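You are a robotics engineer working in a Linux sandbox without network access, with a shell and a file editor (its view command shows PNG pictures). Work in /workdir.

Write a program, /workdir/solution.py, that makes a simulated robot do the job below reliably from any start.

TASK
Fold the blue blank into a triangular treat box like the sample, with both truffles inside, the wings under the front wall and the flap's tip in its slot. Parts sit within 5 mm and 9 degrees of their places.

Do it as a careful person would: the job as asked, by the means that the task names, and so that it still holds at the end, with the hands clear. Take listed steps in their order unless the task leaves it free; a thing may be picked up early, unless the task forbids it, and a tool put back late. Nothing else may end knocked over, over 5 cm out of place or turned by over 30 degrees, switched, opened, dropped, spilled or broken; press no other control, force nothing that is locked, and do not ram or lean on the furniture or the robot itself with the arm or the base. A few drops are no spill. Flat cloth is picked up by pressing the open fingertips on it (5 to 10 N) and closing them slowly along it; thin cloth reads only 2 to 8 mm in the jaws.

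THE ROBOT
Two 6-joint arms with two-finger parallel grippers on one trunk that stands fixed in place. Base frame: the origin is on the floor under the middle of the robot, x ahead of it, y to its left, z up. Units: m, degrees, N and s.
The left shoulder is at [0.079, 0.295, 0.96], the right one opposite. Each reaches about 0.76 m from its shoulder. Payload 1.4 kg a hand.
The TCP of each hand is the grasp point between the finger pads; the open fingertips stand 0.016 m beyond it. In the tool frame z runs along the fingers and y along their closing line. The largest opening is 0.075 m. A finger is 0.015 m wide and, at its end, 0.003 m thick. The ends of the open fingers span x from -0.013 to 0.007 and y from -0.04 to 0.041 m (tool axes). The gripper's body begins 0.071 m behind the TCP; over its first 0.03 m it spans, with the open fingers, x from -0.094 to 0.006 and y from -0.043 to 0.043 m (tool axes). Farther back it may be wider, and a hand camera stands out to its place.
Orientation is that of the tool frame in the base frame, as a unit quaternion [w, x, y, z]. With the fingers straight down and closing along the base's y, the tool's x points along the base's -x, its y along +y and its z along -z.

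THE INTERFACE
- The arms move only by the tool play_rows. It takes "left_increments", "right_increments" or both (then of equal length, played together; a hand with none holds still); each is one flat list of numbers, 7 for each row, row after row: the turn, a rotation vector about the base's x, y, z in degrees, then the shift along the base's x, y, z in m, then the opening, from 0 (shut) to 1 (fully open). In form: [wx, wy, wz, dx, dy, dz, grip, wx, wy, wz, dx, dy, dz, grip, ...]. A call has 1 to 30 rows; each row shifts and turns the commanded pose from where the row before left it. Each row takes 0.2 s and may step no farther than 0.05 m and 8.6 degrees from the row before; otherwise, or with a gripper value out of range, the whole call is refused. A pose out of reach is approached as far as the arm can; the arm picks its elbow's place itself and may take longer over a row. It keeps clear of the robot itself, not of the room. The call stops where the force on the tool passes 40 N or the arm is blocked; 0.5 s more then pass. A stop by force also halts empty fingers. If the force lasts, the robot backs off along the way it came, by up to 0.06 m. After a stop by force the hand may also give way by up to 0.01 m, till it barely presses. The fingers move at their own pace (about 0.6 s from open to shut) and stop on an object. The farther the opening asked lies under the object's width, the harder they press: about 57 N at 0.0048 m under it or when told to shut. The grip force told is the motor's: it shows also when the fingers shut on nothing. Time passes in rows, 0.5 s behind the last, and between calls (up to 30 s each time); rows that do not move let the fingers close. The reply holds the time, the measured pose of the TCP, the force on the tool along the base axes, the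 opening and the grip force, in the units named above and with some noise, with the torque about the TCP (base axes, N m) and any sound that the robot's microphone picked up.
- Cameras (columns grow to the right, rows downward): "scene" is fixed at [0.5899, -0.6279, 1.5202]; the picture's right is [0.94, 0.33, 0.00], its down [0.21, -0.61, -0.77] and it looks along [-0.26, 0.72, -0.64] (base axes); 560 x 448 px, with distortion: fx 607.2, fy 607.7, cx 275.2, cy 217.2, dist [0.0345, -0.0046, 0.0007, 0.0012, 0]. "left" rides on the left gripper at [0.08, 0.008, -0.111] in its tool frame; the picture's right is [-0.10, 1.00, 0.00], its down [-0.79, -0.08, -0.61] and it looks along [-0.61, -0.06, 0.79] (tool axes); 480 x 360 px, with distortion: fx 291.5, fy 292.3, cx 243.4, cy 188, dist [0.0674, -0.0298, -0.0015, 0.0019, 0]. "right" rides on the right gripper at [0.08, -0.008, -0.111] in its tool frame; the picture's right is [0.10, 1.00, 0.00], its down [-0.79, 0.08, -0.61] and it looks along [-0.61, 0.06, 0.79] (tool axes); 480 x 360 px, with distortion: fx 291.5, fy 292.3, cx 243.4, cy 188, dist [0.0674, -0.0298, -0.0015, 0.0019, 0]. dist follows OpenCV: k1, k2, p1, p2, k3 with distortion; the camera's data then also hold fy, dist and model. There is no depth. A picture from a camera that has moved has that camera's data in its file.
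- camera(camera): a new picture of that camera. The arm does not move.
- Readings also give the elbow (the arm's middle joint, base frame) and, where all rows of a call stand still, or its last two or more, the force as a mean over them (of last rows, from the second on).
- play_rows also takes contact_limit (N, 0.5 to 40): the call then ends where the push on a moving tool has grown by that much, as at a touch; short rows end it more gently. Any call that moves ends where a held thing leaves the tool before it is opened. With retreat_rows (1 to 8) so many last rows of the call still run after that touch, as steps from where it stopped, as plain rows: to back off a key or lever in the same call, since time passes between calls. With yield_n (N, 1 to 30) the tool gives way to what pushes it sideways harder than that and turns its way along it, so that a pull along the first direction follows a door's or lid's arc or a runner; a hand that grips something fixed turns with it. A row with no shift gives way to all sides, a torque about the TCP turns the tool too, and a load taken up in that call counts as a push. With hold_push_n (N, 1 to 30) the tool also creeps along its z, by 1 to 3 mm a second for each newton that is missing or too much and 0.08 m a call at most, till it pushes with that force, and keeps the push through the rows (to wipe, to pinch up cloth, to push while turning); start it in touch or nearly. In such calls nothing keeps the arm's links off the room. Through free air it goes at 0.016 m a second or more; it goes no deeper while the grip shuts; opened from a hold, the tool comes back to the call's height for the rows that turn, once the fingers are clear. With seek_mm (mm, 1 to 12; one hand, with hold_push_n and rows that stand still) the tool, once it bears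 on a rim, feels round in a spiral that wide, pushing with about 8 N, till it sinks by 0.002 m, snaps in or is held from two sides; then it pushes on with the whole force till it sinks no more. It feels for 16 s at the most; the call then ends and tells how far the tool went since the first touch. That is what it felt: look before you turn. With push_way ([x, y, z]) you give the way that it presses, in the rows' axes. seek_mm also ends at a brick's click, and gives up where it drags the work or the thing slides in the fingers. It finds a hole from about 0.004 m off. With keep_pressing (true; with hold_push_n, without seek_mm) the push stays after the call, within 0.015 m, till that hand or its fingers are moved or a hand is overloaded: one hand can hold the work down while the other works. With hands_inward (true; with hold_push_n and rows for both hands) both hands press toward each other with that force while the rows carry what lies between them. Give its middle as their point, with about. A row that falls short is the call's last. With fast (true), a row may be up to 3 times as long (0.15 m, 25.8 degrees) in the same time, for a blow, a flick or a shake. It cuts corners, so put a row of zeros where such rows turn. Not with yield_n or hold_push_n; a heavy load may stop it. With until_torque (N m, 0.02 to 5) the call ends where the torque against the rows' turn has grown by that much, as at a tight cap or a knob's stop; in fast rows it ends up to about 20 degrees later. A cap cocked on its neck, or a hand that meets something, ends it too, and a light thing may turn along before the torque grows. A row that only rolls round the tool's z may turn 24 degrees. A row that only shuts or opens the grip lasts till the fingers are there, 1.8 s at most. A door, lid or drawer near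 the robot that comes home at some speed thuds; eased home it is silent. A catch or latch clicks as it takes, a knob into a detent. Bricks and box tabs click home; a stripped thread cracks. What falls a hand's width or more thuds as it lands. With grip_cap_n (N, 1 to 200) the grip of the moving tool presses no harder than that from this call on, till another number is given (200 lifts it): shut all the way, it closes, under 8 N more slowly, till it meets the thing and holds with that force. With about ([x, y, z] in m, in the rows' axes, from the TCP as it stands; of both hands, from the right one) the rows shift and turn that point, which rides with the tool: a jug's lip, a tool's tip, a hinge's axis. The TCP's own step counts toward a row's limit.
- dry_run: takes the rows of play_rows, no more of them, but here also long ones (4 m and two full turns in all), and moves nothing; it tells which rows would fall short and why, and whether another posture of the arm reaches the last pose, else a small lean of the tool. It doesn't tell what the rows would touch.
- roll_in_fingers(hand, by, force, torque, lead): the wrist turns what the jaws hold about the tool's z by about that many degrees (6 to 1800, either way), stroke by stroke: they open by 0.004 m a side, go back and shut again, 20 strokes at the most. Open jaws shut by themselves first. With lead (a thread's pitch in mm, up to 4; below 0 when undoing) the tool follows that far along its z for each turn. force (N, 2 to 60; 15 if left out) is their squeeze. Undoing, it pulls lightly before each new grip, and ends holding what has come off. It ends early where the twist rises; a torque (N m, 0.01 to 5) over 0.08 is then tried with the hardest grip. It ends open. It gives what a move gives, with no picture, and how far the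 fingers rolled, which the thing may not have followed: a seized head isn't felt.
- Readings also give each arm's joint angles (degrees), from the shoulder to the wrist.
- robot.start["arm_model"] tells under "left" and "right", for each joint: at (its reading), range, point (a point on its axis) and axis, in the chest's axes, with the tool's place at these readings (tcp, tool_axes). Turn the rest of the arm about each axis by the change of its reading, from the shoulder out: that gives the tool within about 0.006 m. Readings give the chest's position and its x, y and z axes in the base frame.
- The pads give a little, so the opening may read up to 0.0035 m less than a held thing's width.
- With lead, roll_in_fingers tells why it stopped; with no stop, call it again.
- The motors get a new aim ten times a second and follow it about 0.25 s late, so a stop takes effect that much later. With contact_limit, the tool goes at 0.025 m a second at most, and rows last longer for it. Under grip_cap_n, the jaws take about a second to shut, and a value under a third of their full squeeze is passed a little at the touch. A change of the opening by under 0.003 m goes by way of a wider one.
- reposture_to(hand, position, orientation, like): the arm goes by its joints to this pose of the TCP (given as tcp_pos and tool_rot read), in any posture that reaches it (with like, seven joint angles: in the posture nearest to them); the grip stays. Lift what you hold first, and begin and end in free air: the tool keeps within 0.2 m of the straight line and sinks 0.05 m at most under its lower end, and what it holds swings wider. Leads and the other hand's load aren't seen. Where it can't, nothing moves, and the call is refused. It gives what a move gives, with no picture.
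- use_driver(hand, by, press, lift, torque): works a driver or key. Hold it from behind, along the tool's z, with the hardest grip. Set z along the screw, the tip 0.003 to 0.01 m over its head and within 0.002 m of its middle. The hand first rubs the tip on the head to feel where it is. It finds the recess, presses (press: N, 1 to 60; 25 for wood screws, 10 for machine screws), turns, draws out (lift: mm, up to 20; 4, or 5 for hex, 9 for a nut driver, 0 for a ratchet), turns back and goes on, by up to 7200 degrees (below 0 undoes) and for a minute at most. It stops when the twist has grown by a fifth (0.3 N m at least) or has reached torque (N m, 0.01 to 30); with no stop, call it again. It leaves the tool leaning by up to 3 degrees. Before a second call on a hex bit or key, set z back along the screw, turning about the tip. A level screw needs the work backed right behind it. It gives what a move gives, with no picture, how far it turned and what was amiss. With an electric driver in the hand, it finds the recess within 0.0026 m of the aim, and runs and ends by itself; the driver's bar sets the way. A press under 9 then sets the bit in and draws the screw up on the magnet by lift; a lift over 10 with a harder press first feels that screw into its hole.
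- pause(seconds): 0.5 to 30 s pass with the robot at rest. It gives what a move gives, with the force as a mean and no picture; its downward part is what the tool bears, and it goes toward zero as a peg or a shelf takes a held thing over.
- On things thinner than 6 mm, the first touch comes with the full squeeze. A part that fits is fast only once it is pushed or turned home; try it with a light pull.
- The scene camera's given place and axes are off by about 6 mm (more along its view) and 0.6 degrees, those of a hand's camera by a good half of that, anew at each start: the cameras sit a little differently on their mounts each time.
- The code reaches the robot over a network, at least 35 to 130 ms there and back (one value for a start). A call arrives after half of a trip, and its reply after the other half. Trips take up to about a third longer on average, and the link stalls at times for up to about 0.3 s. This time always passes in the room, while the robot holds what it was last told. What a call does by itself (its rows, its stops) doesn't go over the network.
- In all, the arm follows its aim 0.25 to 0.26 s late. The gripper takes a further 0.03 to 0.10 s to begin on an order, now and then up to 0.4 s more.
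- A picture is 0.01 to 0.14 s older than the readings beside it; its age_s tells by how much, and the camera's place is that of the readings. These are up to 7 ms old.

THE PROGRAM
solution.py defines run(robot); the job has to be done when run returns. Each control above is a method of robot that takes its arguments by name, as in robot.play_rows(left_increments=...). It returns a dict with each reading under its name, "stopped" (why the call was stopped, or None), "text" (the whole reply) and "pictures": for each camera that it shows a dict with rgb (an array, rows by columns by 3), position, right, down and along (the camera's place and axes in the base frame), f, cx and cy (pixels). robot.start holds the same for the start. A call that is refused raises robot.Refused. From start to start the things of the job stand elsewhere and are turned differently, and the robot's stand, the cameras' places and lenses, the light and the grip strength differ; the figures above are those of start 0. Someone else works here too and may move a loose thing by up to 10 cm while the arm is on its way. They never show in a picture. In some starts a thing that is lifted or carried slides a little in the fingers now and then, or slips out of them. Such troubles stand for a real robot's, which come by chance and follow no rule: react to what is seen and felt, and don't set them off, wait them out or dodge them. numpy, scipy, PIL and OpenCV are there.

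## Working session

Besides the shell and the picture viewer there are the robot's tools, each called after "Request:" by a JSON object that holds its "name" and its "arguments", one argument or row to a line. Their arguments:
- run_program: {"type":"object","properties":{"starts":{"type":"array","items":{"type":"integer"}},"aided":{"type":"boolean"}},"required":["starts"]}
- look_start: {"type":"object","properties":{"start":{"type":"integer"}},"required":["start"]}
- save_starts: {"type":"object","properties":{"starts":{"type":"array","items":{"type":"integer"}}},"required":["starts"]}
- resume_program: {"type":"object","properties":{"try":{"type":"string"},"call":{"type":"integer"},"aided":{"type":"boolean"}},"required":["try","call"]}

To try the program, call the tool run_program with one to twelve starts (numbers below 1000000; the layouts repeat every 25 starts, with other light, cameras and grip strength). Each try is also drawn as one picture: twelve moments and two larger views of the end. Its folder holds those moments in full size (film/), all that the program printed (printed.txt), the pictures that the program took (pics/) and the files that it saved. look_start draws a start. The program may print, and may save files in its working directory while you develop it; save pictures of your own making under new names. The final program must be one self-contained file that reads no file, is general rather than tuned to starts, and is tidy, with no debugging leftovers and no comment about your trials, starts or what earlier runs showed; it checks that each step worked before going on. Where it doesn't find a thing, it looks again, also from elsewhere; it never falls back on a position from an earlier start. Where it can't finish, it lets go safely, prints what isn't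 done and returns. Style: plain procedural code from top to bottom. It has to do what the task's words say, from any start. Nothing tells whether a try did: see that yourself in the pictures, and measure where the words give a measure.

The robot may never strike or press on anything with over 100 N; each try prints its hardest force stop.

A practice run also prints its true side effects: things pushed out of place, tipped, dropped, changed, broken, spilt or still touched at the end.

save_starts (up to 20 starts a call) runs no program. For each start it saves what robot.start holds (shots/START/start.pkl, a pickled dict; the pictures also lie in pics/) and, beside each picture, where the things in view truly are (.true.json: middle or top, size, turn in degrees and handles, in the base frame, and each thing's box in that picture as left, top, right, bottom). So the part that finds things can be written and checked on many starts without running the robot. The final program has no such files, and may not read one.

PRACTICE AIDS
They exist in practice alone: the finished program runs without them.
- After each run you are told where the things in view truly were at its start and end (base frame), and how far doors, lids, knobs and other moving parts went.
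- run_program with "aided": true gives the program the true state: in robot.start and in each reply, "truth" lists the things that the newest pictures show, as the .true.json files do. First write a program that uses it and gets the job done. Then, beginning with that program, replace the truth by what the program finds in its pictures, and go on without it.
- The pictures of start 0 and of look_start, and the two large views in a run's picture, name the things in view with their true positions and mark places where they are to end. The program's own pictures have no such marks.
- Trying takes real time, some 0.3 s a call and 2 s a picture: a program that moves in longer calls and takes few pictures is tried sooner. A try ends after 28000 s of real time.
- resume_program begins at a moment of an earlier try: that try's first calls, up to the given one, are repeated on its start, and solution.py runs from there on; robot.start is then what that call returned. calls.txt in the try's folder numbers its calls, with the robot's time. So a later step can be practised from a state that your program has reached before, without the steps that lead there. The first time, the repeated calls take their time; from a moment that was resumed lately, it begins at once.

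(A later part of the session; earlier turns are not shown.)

```bash
cd /workdir && cat p2/a_geom.py p2/b_vis.py
```

```text
import cv2
import numpy as np
from scipy.spatial.transform import Rotation

# ---------------------------------------------------------------- geometry
# Lengths are in mm and angles in degrees, except joint angles (radians).


def rot(vector):
    return cv2.Rodrigues(np.asarray(vector, float))[0]


def rotvec(R):
    return Rotation.from_matrix(R).as_rotvec()


def frame(R=np.eye(3), p=(0, 0, 0)):
    T = np.eye(4)
    T[:3, :3], T[:3, 3] = R, p
    return T


def shift(x=0, y=0, z=0):
    return frame(p=(x, y, z))


def turn_x(angle):
    return frame(rot([np.radians(angle), 0, 0]))


def turn_y(angle):
    return frame(rot([0, np.radians(angle), 0]))


def turn_z(angle):
    return frame(rot([0, 0, np.radians(angle)]))


def inv(T):
    return frame(T[:3, :3].T, -T[:3, :3].T @ T[:3, 3])


def apply(T, points):
    return np.asarray(points, float) @ T[:3, :3].T + T[:3, 3]


def nearest_rotation(M):
    U, _, V = np.linalg.svd(M)
    return U @ V


def gap(A, B):
    """Shift and rotation vector that lead from pose A to pose B."""
    return np.r_[B[:3, 3] - A[:3, 3], rotvec(B[:3, :3] @ A[:3, :3].T)]


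def between(A, B, step, turn):
    """Poses from A (left out) to B, at most step and turn apart."""
    d = gap(A, B)
    n = int(np.ceil(max(1, np.linalg.norm(d[:3]) / step, np.degrees(np.linalg.norm(d[3:])) / turn)))
    return [frame(rot(d[3:] * t) @ A[:3, :3], A[:3, 3] + d[:3] * t) for t in np.arange(1, n + 1) / n]


def sin(angle):
    return np.sin(np.radians(angle))


def cos(angle):
    return np.cos(np.radians(angle))


def wrap(angle):
    return (angle + 180) % 360 - 180


# ---------------------------------------------------------------- the blank
# Its frame: origin in the middle of the base, x along the ridge, y toward the back wall.

TABLE = 750.0
CARD = 1.5
# name: parent, a point on the crease, the way the flat panel points from it, flat outline
PANELS = {
    'base': (None, (0, 0), 0, [(-50, -35), (50, -35), (50, 35), (-50, 35)]),
    'front': ('base', (0, -35), -90, [(-50, -35), (-50, -103), (50, -103), (50, -35)]),
    'back': ('base', (0, 35), 90, [(50, 35), (50, 107.2), (-50, 107.2), (-50, 35)]),
    'flap': ('back', (0, 107.2), 90, [(50, 107.2), (9.05, 151.35), (-9.05, 151.35), (-50, 107.2)]),
    'tip': ('flap', (0, 151.35), 90, [(9.05, 151.35), (5.9, 160.5), (-5.9, 160.5), (-9.05, 151.35)]),
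    'right end': ('base', (50, 0), 0, [(50, -33.4), (108.4, 0), (50, 33.4)]),
    'left end': ('base', (-50, 0), 180, [(-50, 33.4), (-108.4, 0), (-50, -33.4)]),
    'right wing': ('right end', (79.3, -16.65), -60, [(55.5, -30.4), (68.8, -47.6), (103, -27.9), (103.15, -2.9)]),
    'left wing': ('left end', (-79.3, -16.65), -120, [(-103.15, -2.9), (-103, -27.9), (-68.8, -47.6), (-55.5, -30.4)]),
}
NAMES = list(PANELS)
FOLDS = NAMES[1:]
PATTERNED = ('front', 'flap')
CREASE = {n: shift(*point, CARD / 2) @ turn_z(way) for n, (_, point, way, _) in PANELS.items()}
OUTLINE = {n: np.c_[v[3], np.full(len(v[3]), CARD / 2)] for n, v in PANELS.items()}


def panel_frames(place, angles):
    """For each panel the transform from the flat blank to the room."""
    frames = {'base': shift(place[0], place[1], TABLE) @ turn_z(place[2])}
    for n, angle in zip(FOLDS, angles):
        frames[n] = frames[PANELS[n][0]] @ CREASE[n] @ turn_y(-angle) @ inv(CREASE[n])
    return frames


def rest_angle(deepest):
    """Where a crease springs back to from its deepest fold."""
    return max(0.0, 0.61 * (deepest - 18))


def rim_samples():
    """Points along the panels' edges, with each one's panel and its edge's direction."""
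    owner, points, along = [], [], []
    for k, n in enumerate(NAMES):
        for a, b in zip(OUTLINE[n], np.roll(OUTLINE[n], -1, 0)):
            length = np.linalg.norm(b - a)
            for s in np.linspace(2.5, length - 2.5, int(length / (1.5 if n == 'tip' else 3.5))):
                owner.append(k)
                along.append((b - a) / length)
                points.append(a + s * along[-1])
    return np.array(owner), np.array(points), np.array(along)


RIM_OWNER, RIM, RIM_ALONG = rim_samples()


# ---------------------------------------------------------------- arm model

JOINTS = [0, 1, 3, 4, 5, 6]
TIP = shift(4, 0, 15)
DOWN = frame(np.diag([-1.0, 1, -1]))


def make_arm(start, hand):
    model, chest = start['arm_model'][hand], np.array(start['chest position'])
    axes = np.array(model['axis'])[JOINTS]
    side = 1 if hand == 'left' else -1
    camera_axes = [[-0.0975 * side, -0.7871, -0.609], [0.9952, -0.077 * side, -0.0597 * side], [0, -0.612, 0.7908]]
    arm = dict(zero=np.radians(model['at'])[JOINTS], range=np.radians(model['range'])[JOINTS],
               axis=axes / np.linalg.norm(axes, axis=1)[:, None], point=(np.array(model['point'])[JOINTS] + chest) * 1000,
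               tool=frame(nearest_rotation(np.array(model['tool_axes']).T), (np.array(model['tcp']) + chest) * 1000) @ TIP,
               mount_read=inv(TIP) @ frame(nearest_rotation(camera_axes), (80, 8 * side, -111)))
    arm['mount'] = arm['mount_read']
    return arm


def forward(arm, q, jacobian=False):
    """Pose of the point between the fingertips."""
    T, axes, points = np.eye(4), [], []
    for axis, point, angle in zip(arm['axis'], arm['point'], q - arm['zero']):
        axes.append(T[:3, :3] @ axis)
        points.append(apply(T, point))
        R = rot(axis * angle)
        T = T @ frame(R, point - R @ point)
    T = T @ arm['tool']
    if jacobian:
        return T, np.vstack([np.cross(axes, T[:3, 3] - points).T, np.transpose(axes)])
    return T


def inverse(arm, pose, q):
    weight = np.array([1e-3] * 3 + [1] * 3)
    for _ in range(30):
        T, J = forward(arm, q, True)
        error, J = gap(T, pose) * weight, J * weight[:, None]
        if np.abs(error).max() < 1e-6:
            break
        step = np.linalg.solve(J.T @ J + 1e-6 * np.eye(6), J.T @ error)
        q = q + step * min(1, 0.4 / np.abs(step).max())
    return q


# ---------------------------------------------------------------- pictures


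def camera_pose(picture):
    axes = np.c_[picture['right'], picture['down'], picture['along']]
    return frame(nearest_rotation(axes), np.array(picture['position']) * 1000)


def project(picture, camera, points):
    local = apply(inv(camera), points)
    x, y = np.moveaxis(local[..., :2] / np.maximum(local[..., 2:], 1), -1, 0)
    k1, k2, p1, p2, _ = picture['dist']
    r2 = np.minimum(x * x + y * y, 2.0)
    radial = 1 + k1 * r2 + k2 * r2 * r2
    return np.stack([picture['f'] * (x * radial + 2 * p1 * x * y + p2 * (r2 + 2 * x * x)) + picture['cx'],
                     picture['fy'] * (y * radial + p1 * (r2 + 2 * y * y) + 2 * p2 * x * y) + picture['cy']], -1)


def rays(picture, camera, pixels):
    K = np.array([[picture['f'], 0, picture['cx']], [0, picture['fy'], picture['cy']], [0, 0, 1]])
    flat = cv2.undistortPoints(np.asarray(pixels, float).reshape(-1, 1, 2), K, np.array(picture['dist']))[:, 0]
    return np.c_[flat, np.ones(len(flat))] @ camera[:3, :3].T


def sample(image, pixels):
    """Image values at the pixels; NaN outside."""
    grid = pixels.astype(np.float32).reshape(len(pixels), -1, 2)
    values = cv2.remap(image, grid[..., 0], grid[..., 1], cv2.INTER_LINEAR,
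                       borderMode=cv2.BORDER_CONSTANT, borderValue=np.nan)
    return values.reshape(pixels.shape[:-1])


def blueness(picture):
    """How much bluer than red each pixel is; NaN on the dark robot."""
    rgb = picture['rgb'].astype(np.float32)
    blue = (rgb[..., 2] - rgb[..., 0]) / (rgb.sum(2) + 30)
    smooth = cv2.GaussianBlur(rgb, (0, 0), 0.8)
    dark = ((smooth.max(2) < 95) & (np.ptp(smooth, axis=2) < 22)).astype(np.uint8)
    dark = cv2.dilate(cv2.morphologyEx(dark, cv2.MORPH_OPEN, np.ones((3, 3), np.uint8)), np.ones((5, 5), np.uint8))
    blue[dark > 0] = np.nan
    return blue


def first_hit(frames, origin, directions):
    """For each ray the first panel it meets (-1: none) and how blue that face is."""
    depth, panel, level = np.full(len(directions), np.inf), np.full(len(directions), -1), np.zeros(len(directions))
    for k, n in enumerate(NAMES):
        o, d = apply(inv(frames[n]), origin), directions @ frames[n][:3, :3]
        t = (CARD / 2 - o[2]) / (d[:, 2] + 1e-12)
        corner = OUTLINE[n][:, :2]
        side = np.roll(corner, -1, 0) - corner
        offset = (o[:2] + t[:, None] * d[:, :2])[:, None] - corner
        hit = (side[:, 0] * offset[..., 1] >= side[:, 1] * offset[..., 0]).all(1) & (t > 0) & (t < depth)
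        depth[hit], panel[hit], level[hit] = t[hit], k, 0.5 if o[2] < 0 and n in PATTERNED else 1
    return panel, level


def rim_points(frames, chosen=slice(None), ahead=0):
    T = np.array([frames[n] for n in NAMES])[RIM_OWNER[chosen]]
    return np.einsum('nij,nj->ni', T[:, :3, :3], RIM[chosen] + ahead * RIM_ALONG[chosen]) + T[:, :3, 3]


def expected_edges(picture, camera, frames):
    """Rim points that should show as a step in blueness: index, pixel, normal toward the less blue side, step."""
    points = rim_points(frames)
    pixels = project(picture, camera, points)
    along = project(picture, camera, rim_points(frames, ahead=0.5)) - pixels
    normal = np.c_[along[:, 1], -along[:, 0]] / (np.linalg.norm(along, axis=1)[:, None] + 1e-9)
    probes = np.concatenate([pixels + k * normal for k in (-3.5, -1, 1, 3.5)])
    panel, level = (v.reshape(4, -1) for v in first_hit(frames, camera[:3, 3], rays(picture, camera, probes)))
    step = level[1] - level[2]
    good = ((panel[1] == RIM_OWNER) | (panel[2] == RIM_OWNER)) & (level[0] == level[1]) & (level[2] == level[3])
    good &= (step != 0) & (apply(inv(camera), points)[:, 2] > 30)
    good &= ((pixels > 4) & (pixels < np.array(picture['rgb'].shape[1::-1]) - 5)).all(1)
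    index = np.nonzero(good)[0]
    return index, pixels[index], normal[index] * np.sign(step[index, None]), np.abs(step[index])


def find_steps(blue, pixels, normal, step, reach):
    """How far along its normal each expected step lies; NaN where there is none."""
    offsets = np.arange(-reach - 3, reach + 3.01, 0.5)
    line = pixels[:, None] + offsets[:, None] * normal[:, None]
    profile = sum(sample(blue, line + k * normal[:, None, ::-1] * [-1, 1]) for k in (-1, 0, 1)) / 3
    windows = np.lib.stride_tricks.sliding_window_view(profile, 13, axis=1)
    drop = np.nan_to_num(windows[..., :6].mean(2) - windows[..., 7:].mean(2), nan=-1)
    best = (drop * (1 - 0.3 * (offsets[6:-6] / reach) ** 2)).argmax(1)
    window, drop = windows[np.arange(len(best)), best], drop[np.arange(len(best)), best]
    high, low = window[:, :2].mean(1), window[:, -2:].mean(1)
    fine = (((window - low[:, None]) / (high - low + 1e-9)[:, None]).sum(1) - 6.5) / 2
    found = (drop > 0.06 * step) & (best > 0) & (best < len(offsets) - 13) & (np.abs(fine) < 2)
    return np.where(found, offsets[best + 6] + fine, np.nan)


def edge_score(blurred, pixels, normal, reach):
    """How well a blurred picture supports the expected steps, summed over the last axis."""
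    drop = sample(blurred, pixels - reach * normal) - sample(blurred, pixels + reach * normal)
    return np.nan_to_num(np.clip(drop / 0.12, -1, 1)).sum(-1)


def fingertip_pixel(picture, guess):
    """The end of the dark finger that points up the picture near guess, or None."""
    zoom, left, top = 6, int(guess[0]) - 32, int(guess[1]) - 28
    grey = picture['rgb'][top:top + 64, left:left + 64].astype(np.float32).mean(2)
    dark, bright = np.percentile(grey[-10:], 8), np.median(grey[:30])
    if bright - dark < 50:
        return None
    mask = cv2.resize(grey, None, fx=zoom, fy=zoom, interpolation=cv2.INTER_CUBIC) < (dark + bright) / 2
    labels = cv2.connectedComponents(cv2.morphologyEx(mask.astype(np.uint8), cv2.MORPH_OPEN, np.ones((11, 11), np.uint8)))[1]
    mask = labels == np.bincount(labels[-1], minlength=2)[1:].argmax() + 1
    width = mask.sum(1)
    end = np.argmax(width >= 3 * zoom)
    if not (zoom <= end <= 54 * zoom and 4 * zoom < width[end + 2 * zoom] < 10 * zoom):
        return None
    column = np.nonzero(mask[end + zoom:end + 2 * zoom])[1].mean()
    return np.array([left + (column + 0.5) / zoom - 0.5, top + end / zoom - 0.5])


def flat_candidates(picture, camera):
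    """Places (x, y, yaw) where a flat blank fits the picture, the best first, each with its score."""
    cell, corner, half = 3, np.array([130, -330]), 60
    x, y = np.meshgrid(corner[0] + cell * np.arange(250), corner[1] + cell * np.arange(290))
    plan = sample(blueness(picture), project(picture, camera, np.stack([x, y, np.full(x.shape, TABLE)], -1)))
    plan = np.nan_to_num(np.clip((plan - 0.015) * 30, -1, 1))
    found = []
    for yaw in range(-180, 180, 4):
        shape = np.zeros((2 * half + 1, 2 * half + 1), np.uint8)
        for outline in OUTLINE.values():
            cv2.fillPoly(shape, [np.round(apply(turn_z(yaw), outline)[:, :2] / cell + half).astype(np.int32)], 1)
        border = cv2.dilate(shape, np.ones((9, 9), np.uint8)) - shape
        scores = cv2.matchTemplate(plan, (shape / shape.sum() - border / border.sum()).astype(np.float32) / 2, cv2.TM_CCORR)
        row, column = np.unravel_index(scores.argmax(), scores.shape)
        found.append((float(scores.max()), (*(corner + cell * (np.array([column, row]) + half)), yaw)))
    return sorted(found, reverse=True)




def gold_balls(picture, camera, height):
    """Middles of the gold things that would be as big as a truffle at this height over the table."""
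    rgb = cv2.GaussianBlur(picture['rgb'].astype(np.float32), (0, 0), 0.7)
    gold = (rgb[..., 1] - rgb[..., 2]) / (rgb.sum(2) + 30)
    mask = cv2.morphologyEx((gold > 0.11).astype(np.uint8), cv2.MORPH_CLOSE, np.ones((3, 3), np.uint8))
    cv2.drawContours(mask, cv2.findContours(mask, cv2.RETR_EXTERNAL, cv2.CHAIN_APPROX_NONE)[0], -1, 1, cv2.FILLED)
    if not len(rows):
        return []
    depth, gold = cv2.distanceTransform(mask, cv2.DIST_L2, 5)[rows, columns], gold[rows, columns]
    directions = rays(picture, camera, np.c_[columns, rows])
    lengths = np.linalg.norm(directions, axis=1)
    directions, solid_angles = directions / lengths[:, None], 1 / (lengths ** 3 * picture['f'] ** 2)
    depth[(directions[:, 2] > -0.4) | (gold < 0.11)] = 0
    balls = []
    while depth.max() > 3:
        seed = near = depth.argmax(keepdims=True)
        for _ in range(6):
            axis = solid_angles[near] @ directions[near]
            middle = camera[:3, 3] + axis * (TABLE + height - camera[2, 3]) / axis[2]
            off = np.linalg.norm(np.cross(directions, middle - camera[:3, 3]), axis=1)
            near = off < 13
        depth[seed] = depth[off < 20] = 0
        areas = solid_angles * np.sum((middle - camera[:3, 3]) ** 2)
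        if areas[near].sum() > 260 and areas[~near & (off < 21)].sum() < 190 and np.percentile(gold[near], 75) > 0.19:
            balls += [middle] if all(np.linalg.norm(middle - ball) > 17 for ball in balls) else []
    return balls
```

```bash
cd /workdir && cat p2/c_ctl.py
```

```text
# ---------------------------------------------------------------- moving the arms

HANDS = ('left', 'right')
FULL_OPENING = 75.0
FRICTION = np.radians([0.38, 1.3, 0.68, 0.95, 0.8, 0.72])  # how far a moving joint trails its command
SAG = np.radians([0, -0.3, 0, -0.1, 0, 0])
STIFFNESS = np.array([80, 80, 80, 10, 10, 10]) * 1000.0  # N mm per radian
# corners of the gripper's body and camera, from the fingertips
BULK = [(x, y, z) for y in (-43, 43) for x, z in ((-98, -86), (2, -86), (-98, -130))] + [(96, -30, -120), (96, 30, -120)]

# The estimate: both arms' joint errors, the blank's place and its crease angles.
ERRORS = {'left': slice(0, 6), 'right': slice(6, 12)}
PLACE = slice(12, 15)
ANGLES = slice(15, 23)
SLOT_OF = {n: 15 + k for k, n in enumerate(FOLDS)}

state = {}


class Trouble(Exception):
    """A step did not work."""


class Slipped(Trouble):
    """The jaws lost their hold."""


def read_arm(reply, hand):
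    arm = state[hand]
    w, x, y, z = reply[hand + '_tool_rot']
    pose = frame(Rotation.from_quat([x, y, z, w]).as_matrix(), np.array(reply[hand + '_tcp_pos']) * 1000) @ TIP
    arm['q'] = inverse(arm, pose, np.radians(reply[hand + '_joint angles'])[JOINTS])
    arm['width'], arm['squeeze'] = reply[hand + '_width'] * 1000, reply[hand + '_gripper_force']
    arm['torque'] = np.array(reply[hand + '_torque'])


def set_up(robot):
    state.update(robot=robot, estimate=np.zeros(23), sounds='', doubt={},
                 covariance=np.diag(np.array([1, 1.5, 1.5, 3, 3, 3] * 2 + [15, 15, 3] + [0.3] * 8) ** 2))
    for hand in HANDS:
        arm = state[hand] = make_arm(robot.start, hand)
        read_arm(robot.start, hand)
        arm.update(command=arm['q'], aim=arm['q'], way=np.zeros(6), press=0, opening=FULL_OPENING, seen=False)


def errors(hand):
    return np.radians(state['estimate'][ERRORS[hand]])


def tip_pose(hand, key='q'):
    return forward(state[hand], state[hand][key] + errors(hand))


def joints_for(hand, pose, near):
    return inverse(state[hand], pose, near + errors(hand)) - errors(hand)


def heading(hand, point):
    """Direction and distance from the arm's shoulder to a point."""
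    x, y = (point[:2] - state[hand]['point'][0][:2])
    return np.degrees(np.arctan2(y, x)), np.hypot(x, y)


def leeway(hand, poses):
    """The least room, in degrees to a joint limit or mm of the gripper's body to the table, along the poses."""
    arm, room = state[hand], np.inf
    way, _ = heading(hand, poses[0][:3, 3])
    q = np.radians([way, 40, 70, 70, 90, 0])
    for pose in between(forward(arm, q), poses[0], 200, 30)[:-1]:
        q = joints_for(hand, pose, q)
    for pose in poses:
        q = joints_for(hand, pose, q)
        if np.abs(gap(forward(arm, q + errors(hand)), pose)).max() > 0.05:
            return -90
        limits = np.degrees(np.r_[q - arm['range'][:, 0], arm['range'][:, 1] - q])
        room = min(room, limits.min(), np.degrees(q[2]) - 15, apply(pose, BULK)[:, 2].min() - TABLE - 5)
    return room


def choose(hand, poses_for, options, what):
    """The first option whose poses leave the arm good room, else the roomiest."""
    best, most = None, 4
    for option in options:
        room = leeway(hand, poses_for(option))
        if room >= 10:
            return option
        if room > most:
            best, most = option, room
    if best is None:
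        raise Trouble('%s is out of reach' % what)
    return best


def play(rows_of, still=2, cap=200):
    """Send each hand its rows (joint command, opening), then some rows that stand still."""
    numbers = {hand: [] for hand in rows_of}
    for k in range(max(map(len, rows_of.values())) + still):
        steps = {}
        for hand, rows in rows_of.items():
            arm = state[hand]
            before = forward(arm, arm['command']) @ inv(TIP)
            arm['command'], arm['opening'] = rows[min(k, len(rows) - 1)]
            d = gap(before, forward(arm, arm['command']) @ inv(TIP))
            steps[hand] = np.r_[np.degrees(d[3:]), d[:3] / 1000]
        parts = 1 + int(max(max(np.linalg.norm(s[:3]) / 8.4, np.linalg.norm(s[3:]) / 0.048) for s in steps.values()))
        for hand, s in steps.items():
            numbers[hand] += [[*(s / parts), np.clip(state[hand]['opening'] / FULL_OPENING, 0, 1)]] * parts
    count = len(numbers[hand])
    for chunk in np.array_split(np.arange(count), -(-count // 30)):
        reply = state['robot'].play_rows(**{hand + '_increments': np.array(rows)[chunk].ravel().tolist()
                                            for hand, rows in numbers.items()}, grip_cap_n=cap)
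        for hand in HANDS:
            read_arm(reply, hand)
        state['sounds'] += reply['text'] if 'click' in reply['text'] else ''
        stop = reply['stopped'] or ('out of reach' in reply['text'] and 'short of its aim')
        if stop:
            for hand in rows_of:
                state[hand].update(command=state[hand]['q'], aim=state[hand]['q'], press=0)
            raise (Slipped if 'held thing' in stop else Trouble)('the arm was ' + stop)


def plan(hand, poses, opening=None, press=0, step=20, turn=5):
    """Rows through the poses, leading the joints by their friction and by the downward press (N).

    A press is taken off before the hand moves, and put on gently at the first pose."""
    arm, rows = state[hand], []

    def add(width):
        lead = SAG + FRICTION * arm['way'] - forward(arm, arm['aim'], True)[1][2] * arm['press'] / STIFFNESS
        rows.append((arm['aim'] + lead, width))

    openings = np.broadcast_to(arm['opening'] if opening is None else opening, len(poses))
    previous = arm['q']
    if press < arm['press']:
        arm['press'] = press
        add(arm['opening'])
    for pose, width in zip(poses, openings):
        for point in between(tip_pose(hand, 'aim'), pose, step, turn):
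            q = joints_for(hand, point, arm['aim'])
            if (q < arm['range'][:, 0] + 0.03).any() or (q > arm['range'][:, 1] - 0.03).any() or q[2] < 0.2:
                raise Trouble('a pose is out of the %s arm\'s reach' % hand)
            arm['way'] = np.clip(arm['way'] + (q - previous) / np.radians(0.12), -1, 1)
            arm['aim'] = previous = q
            add(width)
        while arm['press'] < press:
            arm['press'] = min(press, arm['press'] + np.clip(arm['press'], 2, 6))
            add(width)
    return rows


def move(hand, *poses, still=2, cap=200, **how):
    play({hand: plan(hand, list(poses), **how)}, still, cap)


def settle(hand, tolerance=0.8):
    """Work the joints up to their aim, in free air."""
    arm = state[hand]
    for _ in range(4):
        T, J = forward(arm, arm['q'], True)
        if np.linalg.norm(gap(T, forward(arm, arm['aim']))[:3]) < tolerance:
            return
        missing, lag = arm['aim'] - arm['q'], arm['command'] - arm['q'] - SAG
        arm['way'] = np.sign(missing) * (np.abs(missing) * np.linalg.norm(J[:3], axis=0) > tolerance / 3)
        lead = arm['aim'] + arm['way'] * np.maximum(0.9 * FRICTION, arm['way'] * lag)
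        play({hand: [(np.where(arm['way'], lead, arm['q'] + lag / 2) + SAG, arm['opening'])]})


def grip(hand, opening, still=3, cap=200):
    play({hand: [(state[hand]['command'], opening)]}, still, cap)


def eased(hand, pose):
    """The pose, its fingers tilted away from the shoulder as far as the arm's reach needs."""
    spot = shift(*pose[:3, 3]) @ turn_z(heading(hand, pose[:3, 3])[0])
    tilts = [spot @ turn_y(-tilt) @ inv(spot) @ pose for tilt in range(0, 61, 4)]
    return choose(hand, lambda tilted: [tilted], tilts, 'a pose')


def travel(hand, pose, opening=None):
    """Go to a pose by way of the free air over the blank."""
    arm, rows, height = state[hand], [], free_height()
    for k, stop in enumerate((tip_pose(hand, 'aim'), pose)):
        above = eased(hand, shift(z=max(0, TABLE + height - stop[2, 3])) @ stop)
        q = arm['aim']
        for point in between(tip_pose(hand, 'aim'), above, 100, 20):
            q = joints_for(hand, eased(hand, point) if k else point, q)
        stops = np.linspace(arm['aim'], q, 2 + int(np.degrees(np.abs(q - arm['aim']).max()) / 7))[1:]
        rows += plan(hand, [forward(arm, joints + errors(hand)) for joints in stops], opening if k else None, step=45, turn=8)
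    play({hand: rows + plan(hand, [pose], opening, step=25, turn=7)})


def upright(hand, point, tilt):
    """A pose at the point, the fingers tilted away from the shoulder."""
    return shift(*point) @ turn_z(heading(hand, np.array(point))[0]) @ turn_y(-tilt) @ DOWN


def park(hand):
    travel(hand, upright(hand, (340, 400 if hand == 'left' else -400, TABLE + 190), 0), FULL_OPENING)


# ---------------------------------------------------------------- keeping track of the blank


def blank():
    return panel_frames(state['estimate'][PLACE], state['estimate'][ANGLES])


def angle_of(name):
    return state['estimate'][SLOT_OF[name]]


def height_of(name):
    """How high a panel reaches over the table."""
    return apply(blank()[name], OUTLINE[name])[:, 2].max() - TABLE


def free_height():
    return max(90, max(map(height_of, NAMES)) + 30)


def crease(name):
    """Frame on a crease: x along the parent's plane toward the panel, y along the crease, z off the inner face."""
    return blank()[PANELS[name][0]] @ CREASE[name]


def expect(name, angle, spread):
    """Note the angle that a crease should have now, and how unsure that is."""
    k = SLOT_OF[name]
    state['estimate'][k] = angle
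    state['covariance'][k, :] = state['covariance'][:, k] = 0
    state['covariance'][k, k] = 0.3 ** 2
    state['doubt'][name] = spread


def may_have_moved(distance, turn):
    state['doubt']['place'] = np.maximum(state['doubt'].get('place', 0), (distance, turn))


def calibrate_camera(hand, picture):
    """Find the camera's place on the hand from the fully open fingertips."""
    arm = state[hand]
    ends = np.array([[2, -39.3, 0], [2, 39.3, 0]])
    pixels = [fingertip_pixel(picture, guess) for guess in project(picture, arm['mount_read'], ends)]
    if pixels[0] is None or pixels[1] is None:
        return False
    d = rays(picture, arm['mount_read'], pixels)
    depth = np.linalg.lstsq(np.c_[-d[0], d[1]], ends[1] - ends[0], rcond=None)[0]
    arm['mount'] = frame(arm['mount_read'][:3, :3], ends.mean(0) - depth @ d / 2)
    return True


def search(picture, blue, view, estimate, doubt):
    """Scan the doubtful place and angles for the best match with the picture."""
    known = np.isfinite(blue).astype(np.float32)
    blurred = cv2.GaussianBlur(np.nan_to_num(blue), (0, 0), 2) / (cv2.GaussianBlur(known, (0, 0), 2) + 1e-6)
    blurred[known == 0] = np.nan
    estimate = estimate.copy()
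    distance, turn = doubt['place']
    cell = max(2.5, distance / 12)
    grid = np.stack(np.meshgrid(*[np.arange(-distance, distance + 0.1, cell)] * 2), -1).reshape(-1, 2)
    trials = []
    for yaw in np.linspace(-turn, turn, 1 + 2 * int(np.ceil(turn / 2.5))):
        camera, frames = view(estimate + np.eye(23)[14] * yaw)
        index, _, normal, _ = expected_edges(picture, camera, frames)
        if len(index):
            pixels = project(picture, camera, rim_points(frames, index) + np.c_[grid, np.zeros(len(grid))][:, None])
            scores = edge_score(blurred, pixels, normal, 2 + cell)
            trials.append((scores.max(), *grid[scores.argmax()], yaw))
    if trials:
        estimate[PLACE] += max(trials)[1:]
    for name in FOLDS:
        if doubt[name] > 4:
            trials, now = [], estimate[SLOT_OF[name]]
            for change in np.arange(-3, max(110, now + 20), 6 if name == 'tip' else 3) - now:
                _, pixels, normal, _ = expected_edges(picture, *view(estimate + np.eye(23)[SLOT_OF[name]] * change))
                score = edge_score(blurred, pixels, normal, 3) - len(pixels) * 0.3 if len(pixels) else 0
                trials.append((score - 2 * np.log1p((change / doubt[name]) ** 2), change))
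            estimate[SLOT_OF[name]] += max(trials)[1]
    return estimate


def fit_picture(hand, picture, doubt):
    """The estimate and covariance that fit the picture, and per panel how many plain edge points match and show."""
    arm, blue, prior = state[hand], blueness(picture), state['estimate']
    q = inverse(arm, camera_pose(picture) @ inv(arm['mount_read']), arm['q'])
    drift = np.zeros(23)
    drift[ERRORS[hand]] = np.array([0.15, 0.15, 0.15, 0.6, 0.4, 0.3]) * doubt.get('arm', 1)
    drift[PLACE] = np.array(doubt['place'])[[0, 0, 1]] / 2 if 'place' in doubt else 0.2
    drift[ANGLES] = [doubt.get(n, 0.5) for n in FOLDS]
    information = np.linalg.inv(state['covariance'] + np.diag(drift ** 2))

    def view(x):
        return forward(arm, q + np.radians(x[ERRORS[hand]])) @ arm['mount'], panel_frames(x[PLACE], x[ANGLES])

    def across(x):
        camera, frames = view(x)
        return (project(picture, camera, rim_points(frames, index[found])) * normal[found]).sum(1)

    def seen_from_camera(x):
        camera, frames = view(x)
        return (inv(camera) @ frames['base'])[:3, 3]

    J = np.stack([seen_from_camera(prior + d) - seen_from_camera(prior) for d in np.eye(23) * 0.01], 1) / 0.01
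    blur = np.sqrt(np.trace(J @ state['covariance'] @ J.T)) + 2 * (doubt.get('arm', 1) - 1)
    scan = np.maximum(doubt.get('place', 0), np.clip((2 * blur, blur / 2), (2.5, 1), (45, 10)))
    unsure = np.hypot(np.sqrt(np.diag(state['covariance'])), drift)[ANGLES]
    x = search(picture, blue, view, prior, dict(zip(FOLDS, unsure), place=scan))
    prior = np.r_[prior[:ANGLES.start], x[ANGLES]]
    for reach in (20, 14, 9, 6, 4, 3, 3)[2 if blur < 4 and scan[0] < 40 else 0:]:
        index, pixels, normal, step = expected_edges(picture, *view(x))
        offset = find_steps(blue, pixels, normal, step, reach) if len(index) else np.zeros(0)
        found = np.isfinite(offset)
        if found.sum() < 20:
            return None
        here = across(x)
        J = np.stack([across(x + d) - here for d in np.eye(23) * 0.01], 1) / 0.01
        change = np.zeros(23)
        for _ in range(5):
            miss = offset[found] - J @ change
            weight = step[found] ** 2 / (1 + (miss * 4 / reach) ** 2) / (reach / 1.5) ** 2
            change = np.linalg.solve(information + (J.T * weight) @ J, (J.T * weight) @ offset[found] + information @ (prior - x))
        x = x + change
    plain = (step == 1) & np.isfinite(sample(blue, pixels + 4 * normal) + sample(blue, pixels - 4 * normal))
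    matched = np.bincount(RIM_OWNER[index[found][plain[found] & (np.abs(miss) < 1.5)]], minlength=len(NAMES))
    shown = np.bincount(RIM_OWNER[index[plain]], minlength=len(NAMES))
    state['fits'] = state.get('fits', []) + [dict(x=x, view=view(x), picture=picture, blur=blur, pixels=pixels, found=found, miss=miss, matched=matched, shown=shown)]
    return dict(estimate=x, covariance=np.linalg.inv(information + (J.T * weight) @ J), matched=matched, shown=shown)


def look(hand):
    """Fit the blank to a new picture of the hand's camera and update the estimate; False if it does not fit."""
    arm, picture = state[hand], state['robot'].camera(camera=hand)['pictures'][hand]
    if not arm['seen'] and arm['width'] > FULL_OPENING - 2 and not calibrate_camera(hand, picture):
        return False
    for doubt in (state['doubt'], {**state['doubt'], 'arm': 4, 'place': np.maximum(state['doubt'].get('place', 0), (45, 12))}):
        fit = fit_picture(hand, picture, doubt)
        if fit is None:
            continue
        astray = [n for n, matched, shown in zip(NAMES, fit['matched'], fit['shown']) if shown > 2 * matched + 3 and n in FOLDS]
        again = astray and fit_picture(hand, picture, {**doubt, **dict.fromkeys(astray, 25)})
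        if again and (2 * again['matched'] - again['shown']).sum() > (2 * fit['matched'] - fit['shown']).sum() + 6:
            fit = again
        if fit['matched'].sum() >= max(25, 0.75 * fit['shown'].sum()):
            break
    else:
        return False
    state.update(estimate=fit['estimate'], covariance=fit['covariance'], doubt={})
    arm['seen'] = True
    return True
```

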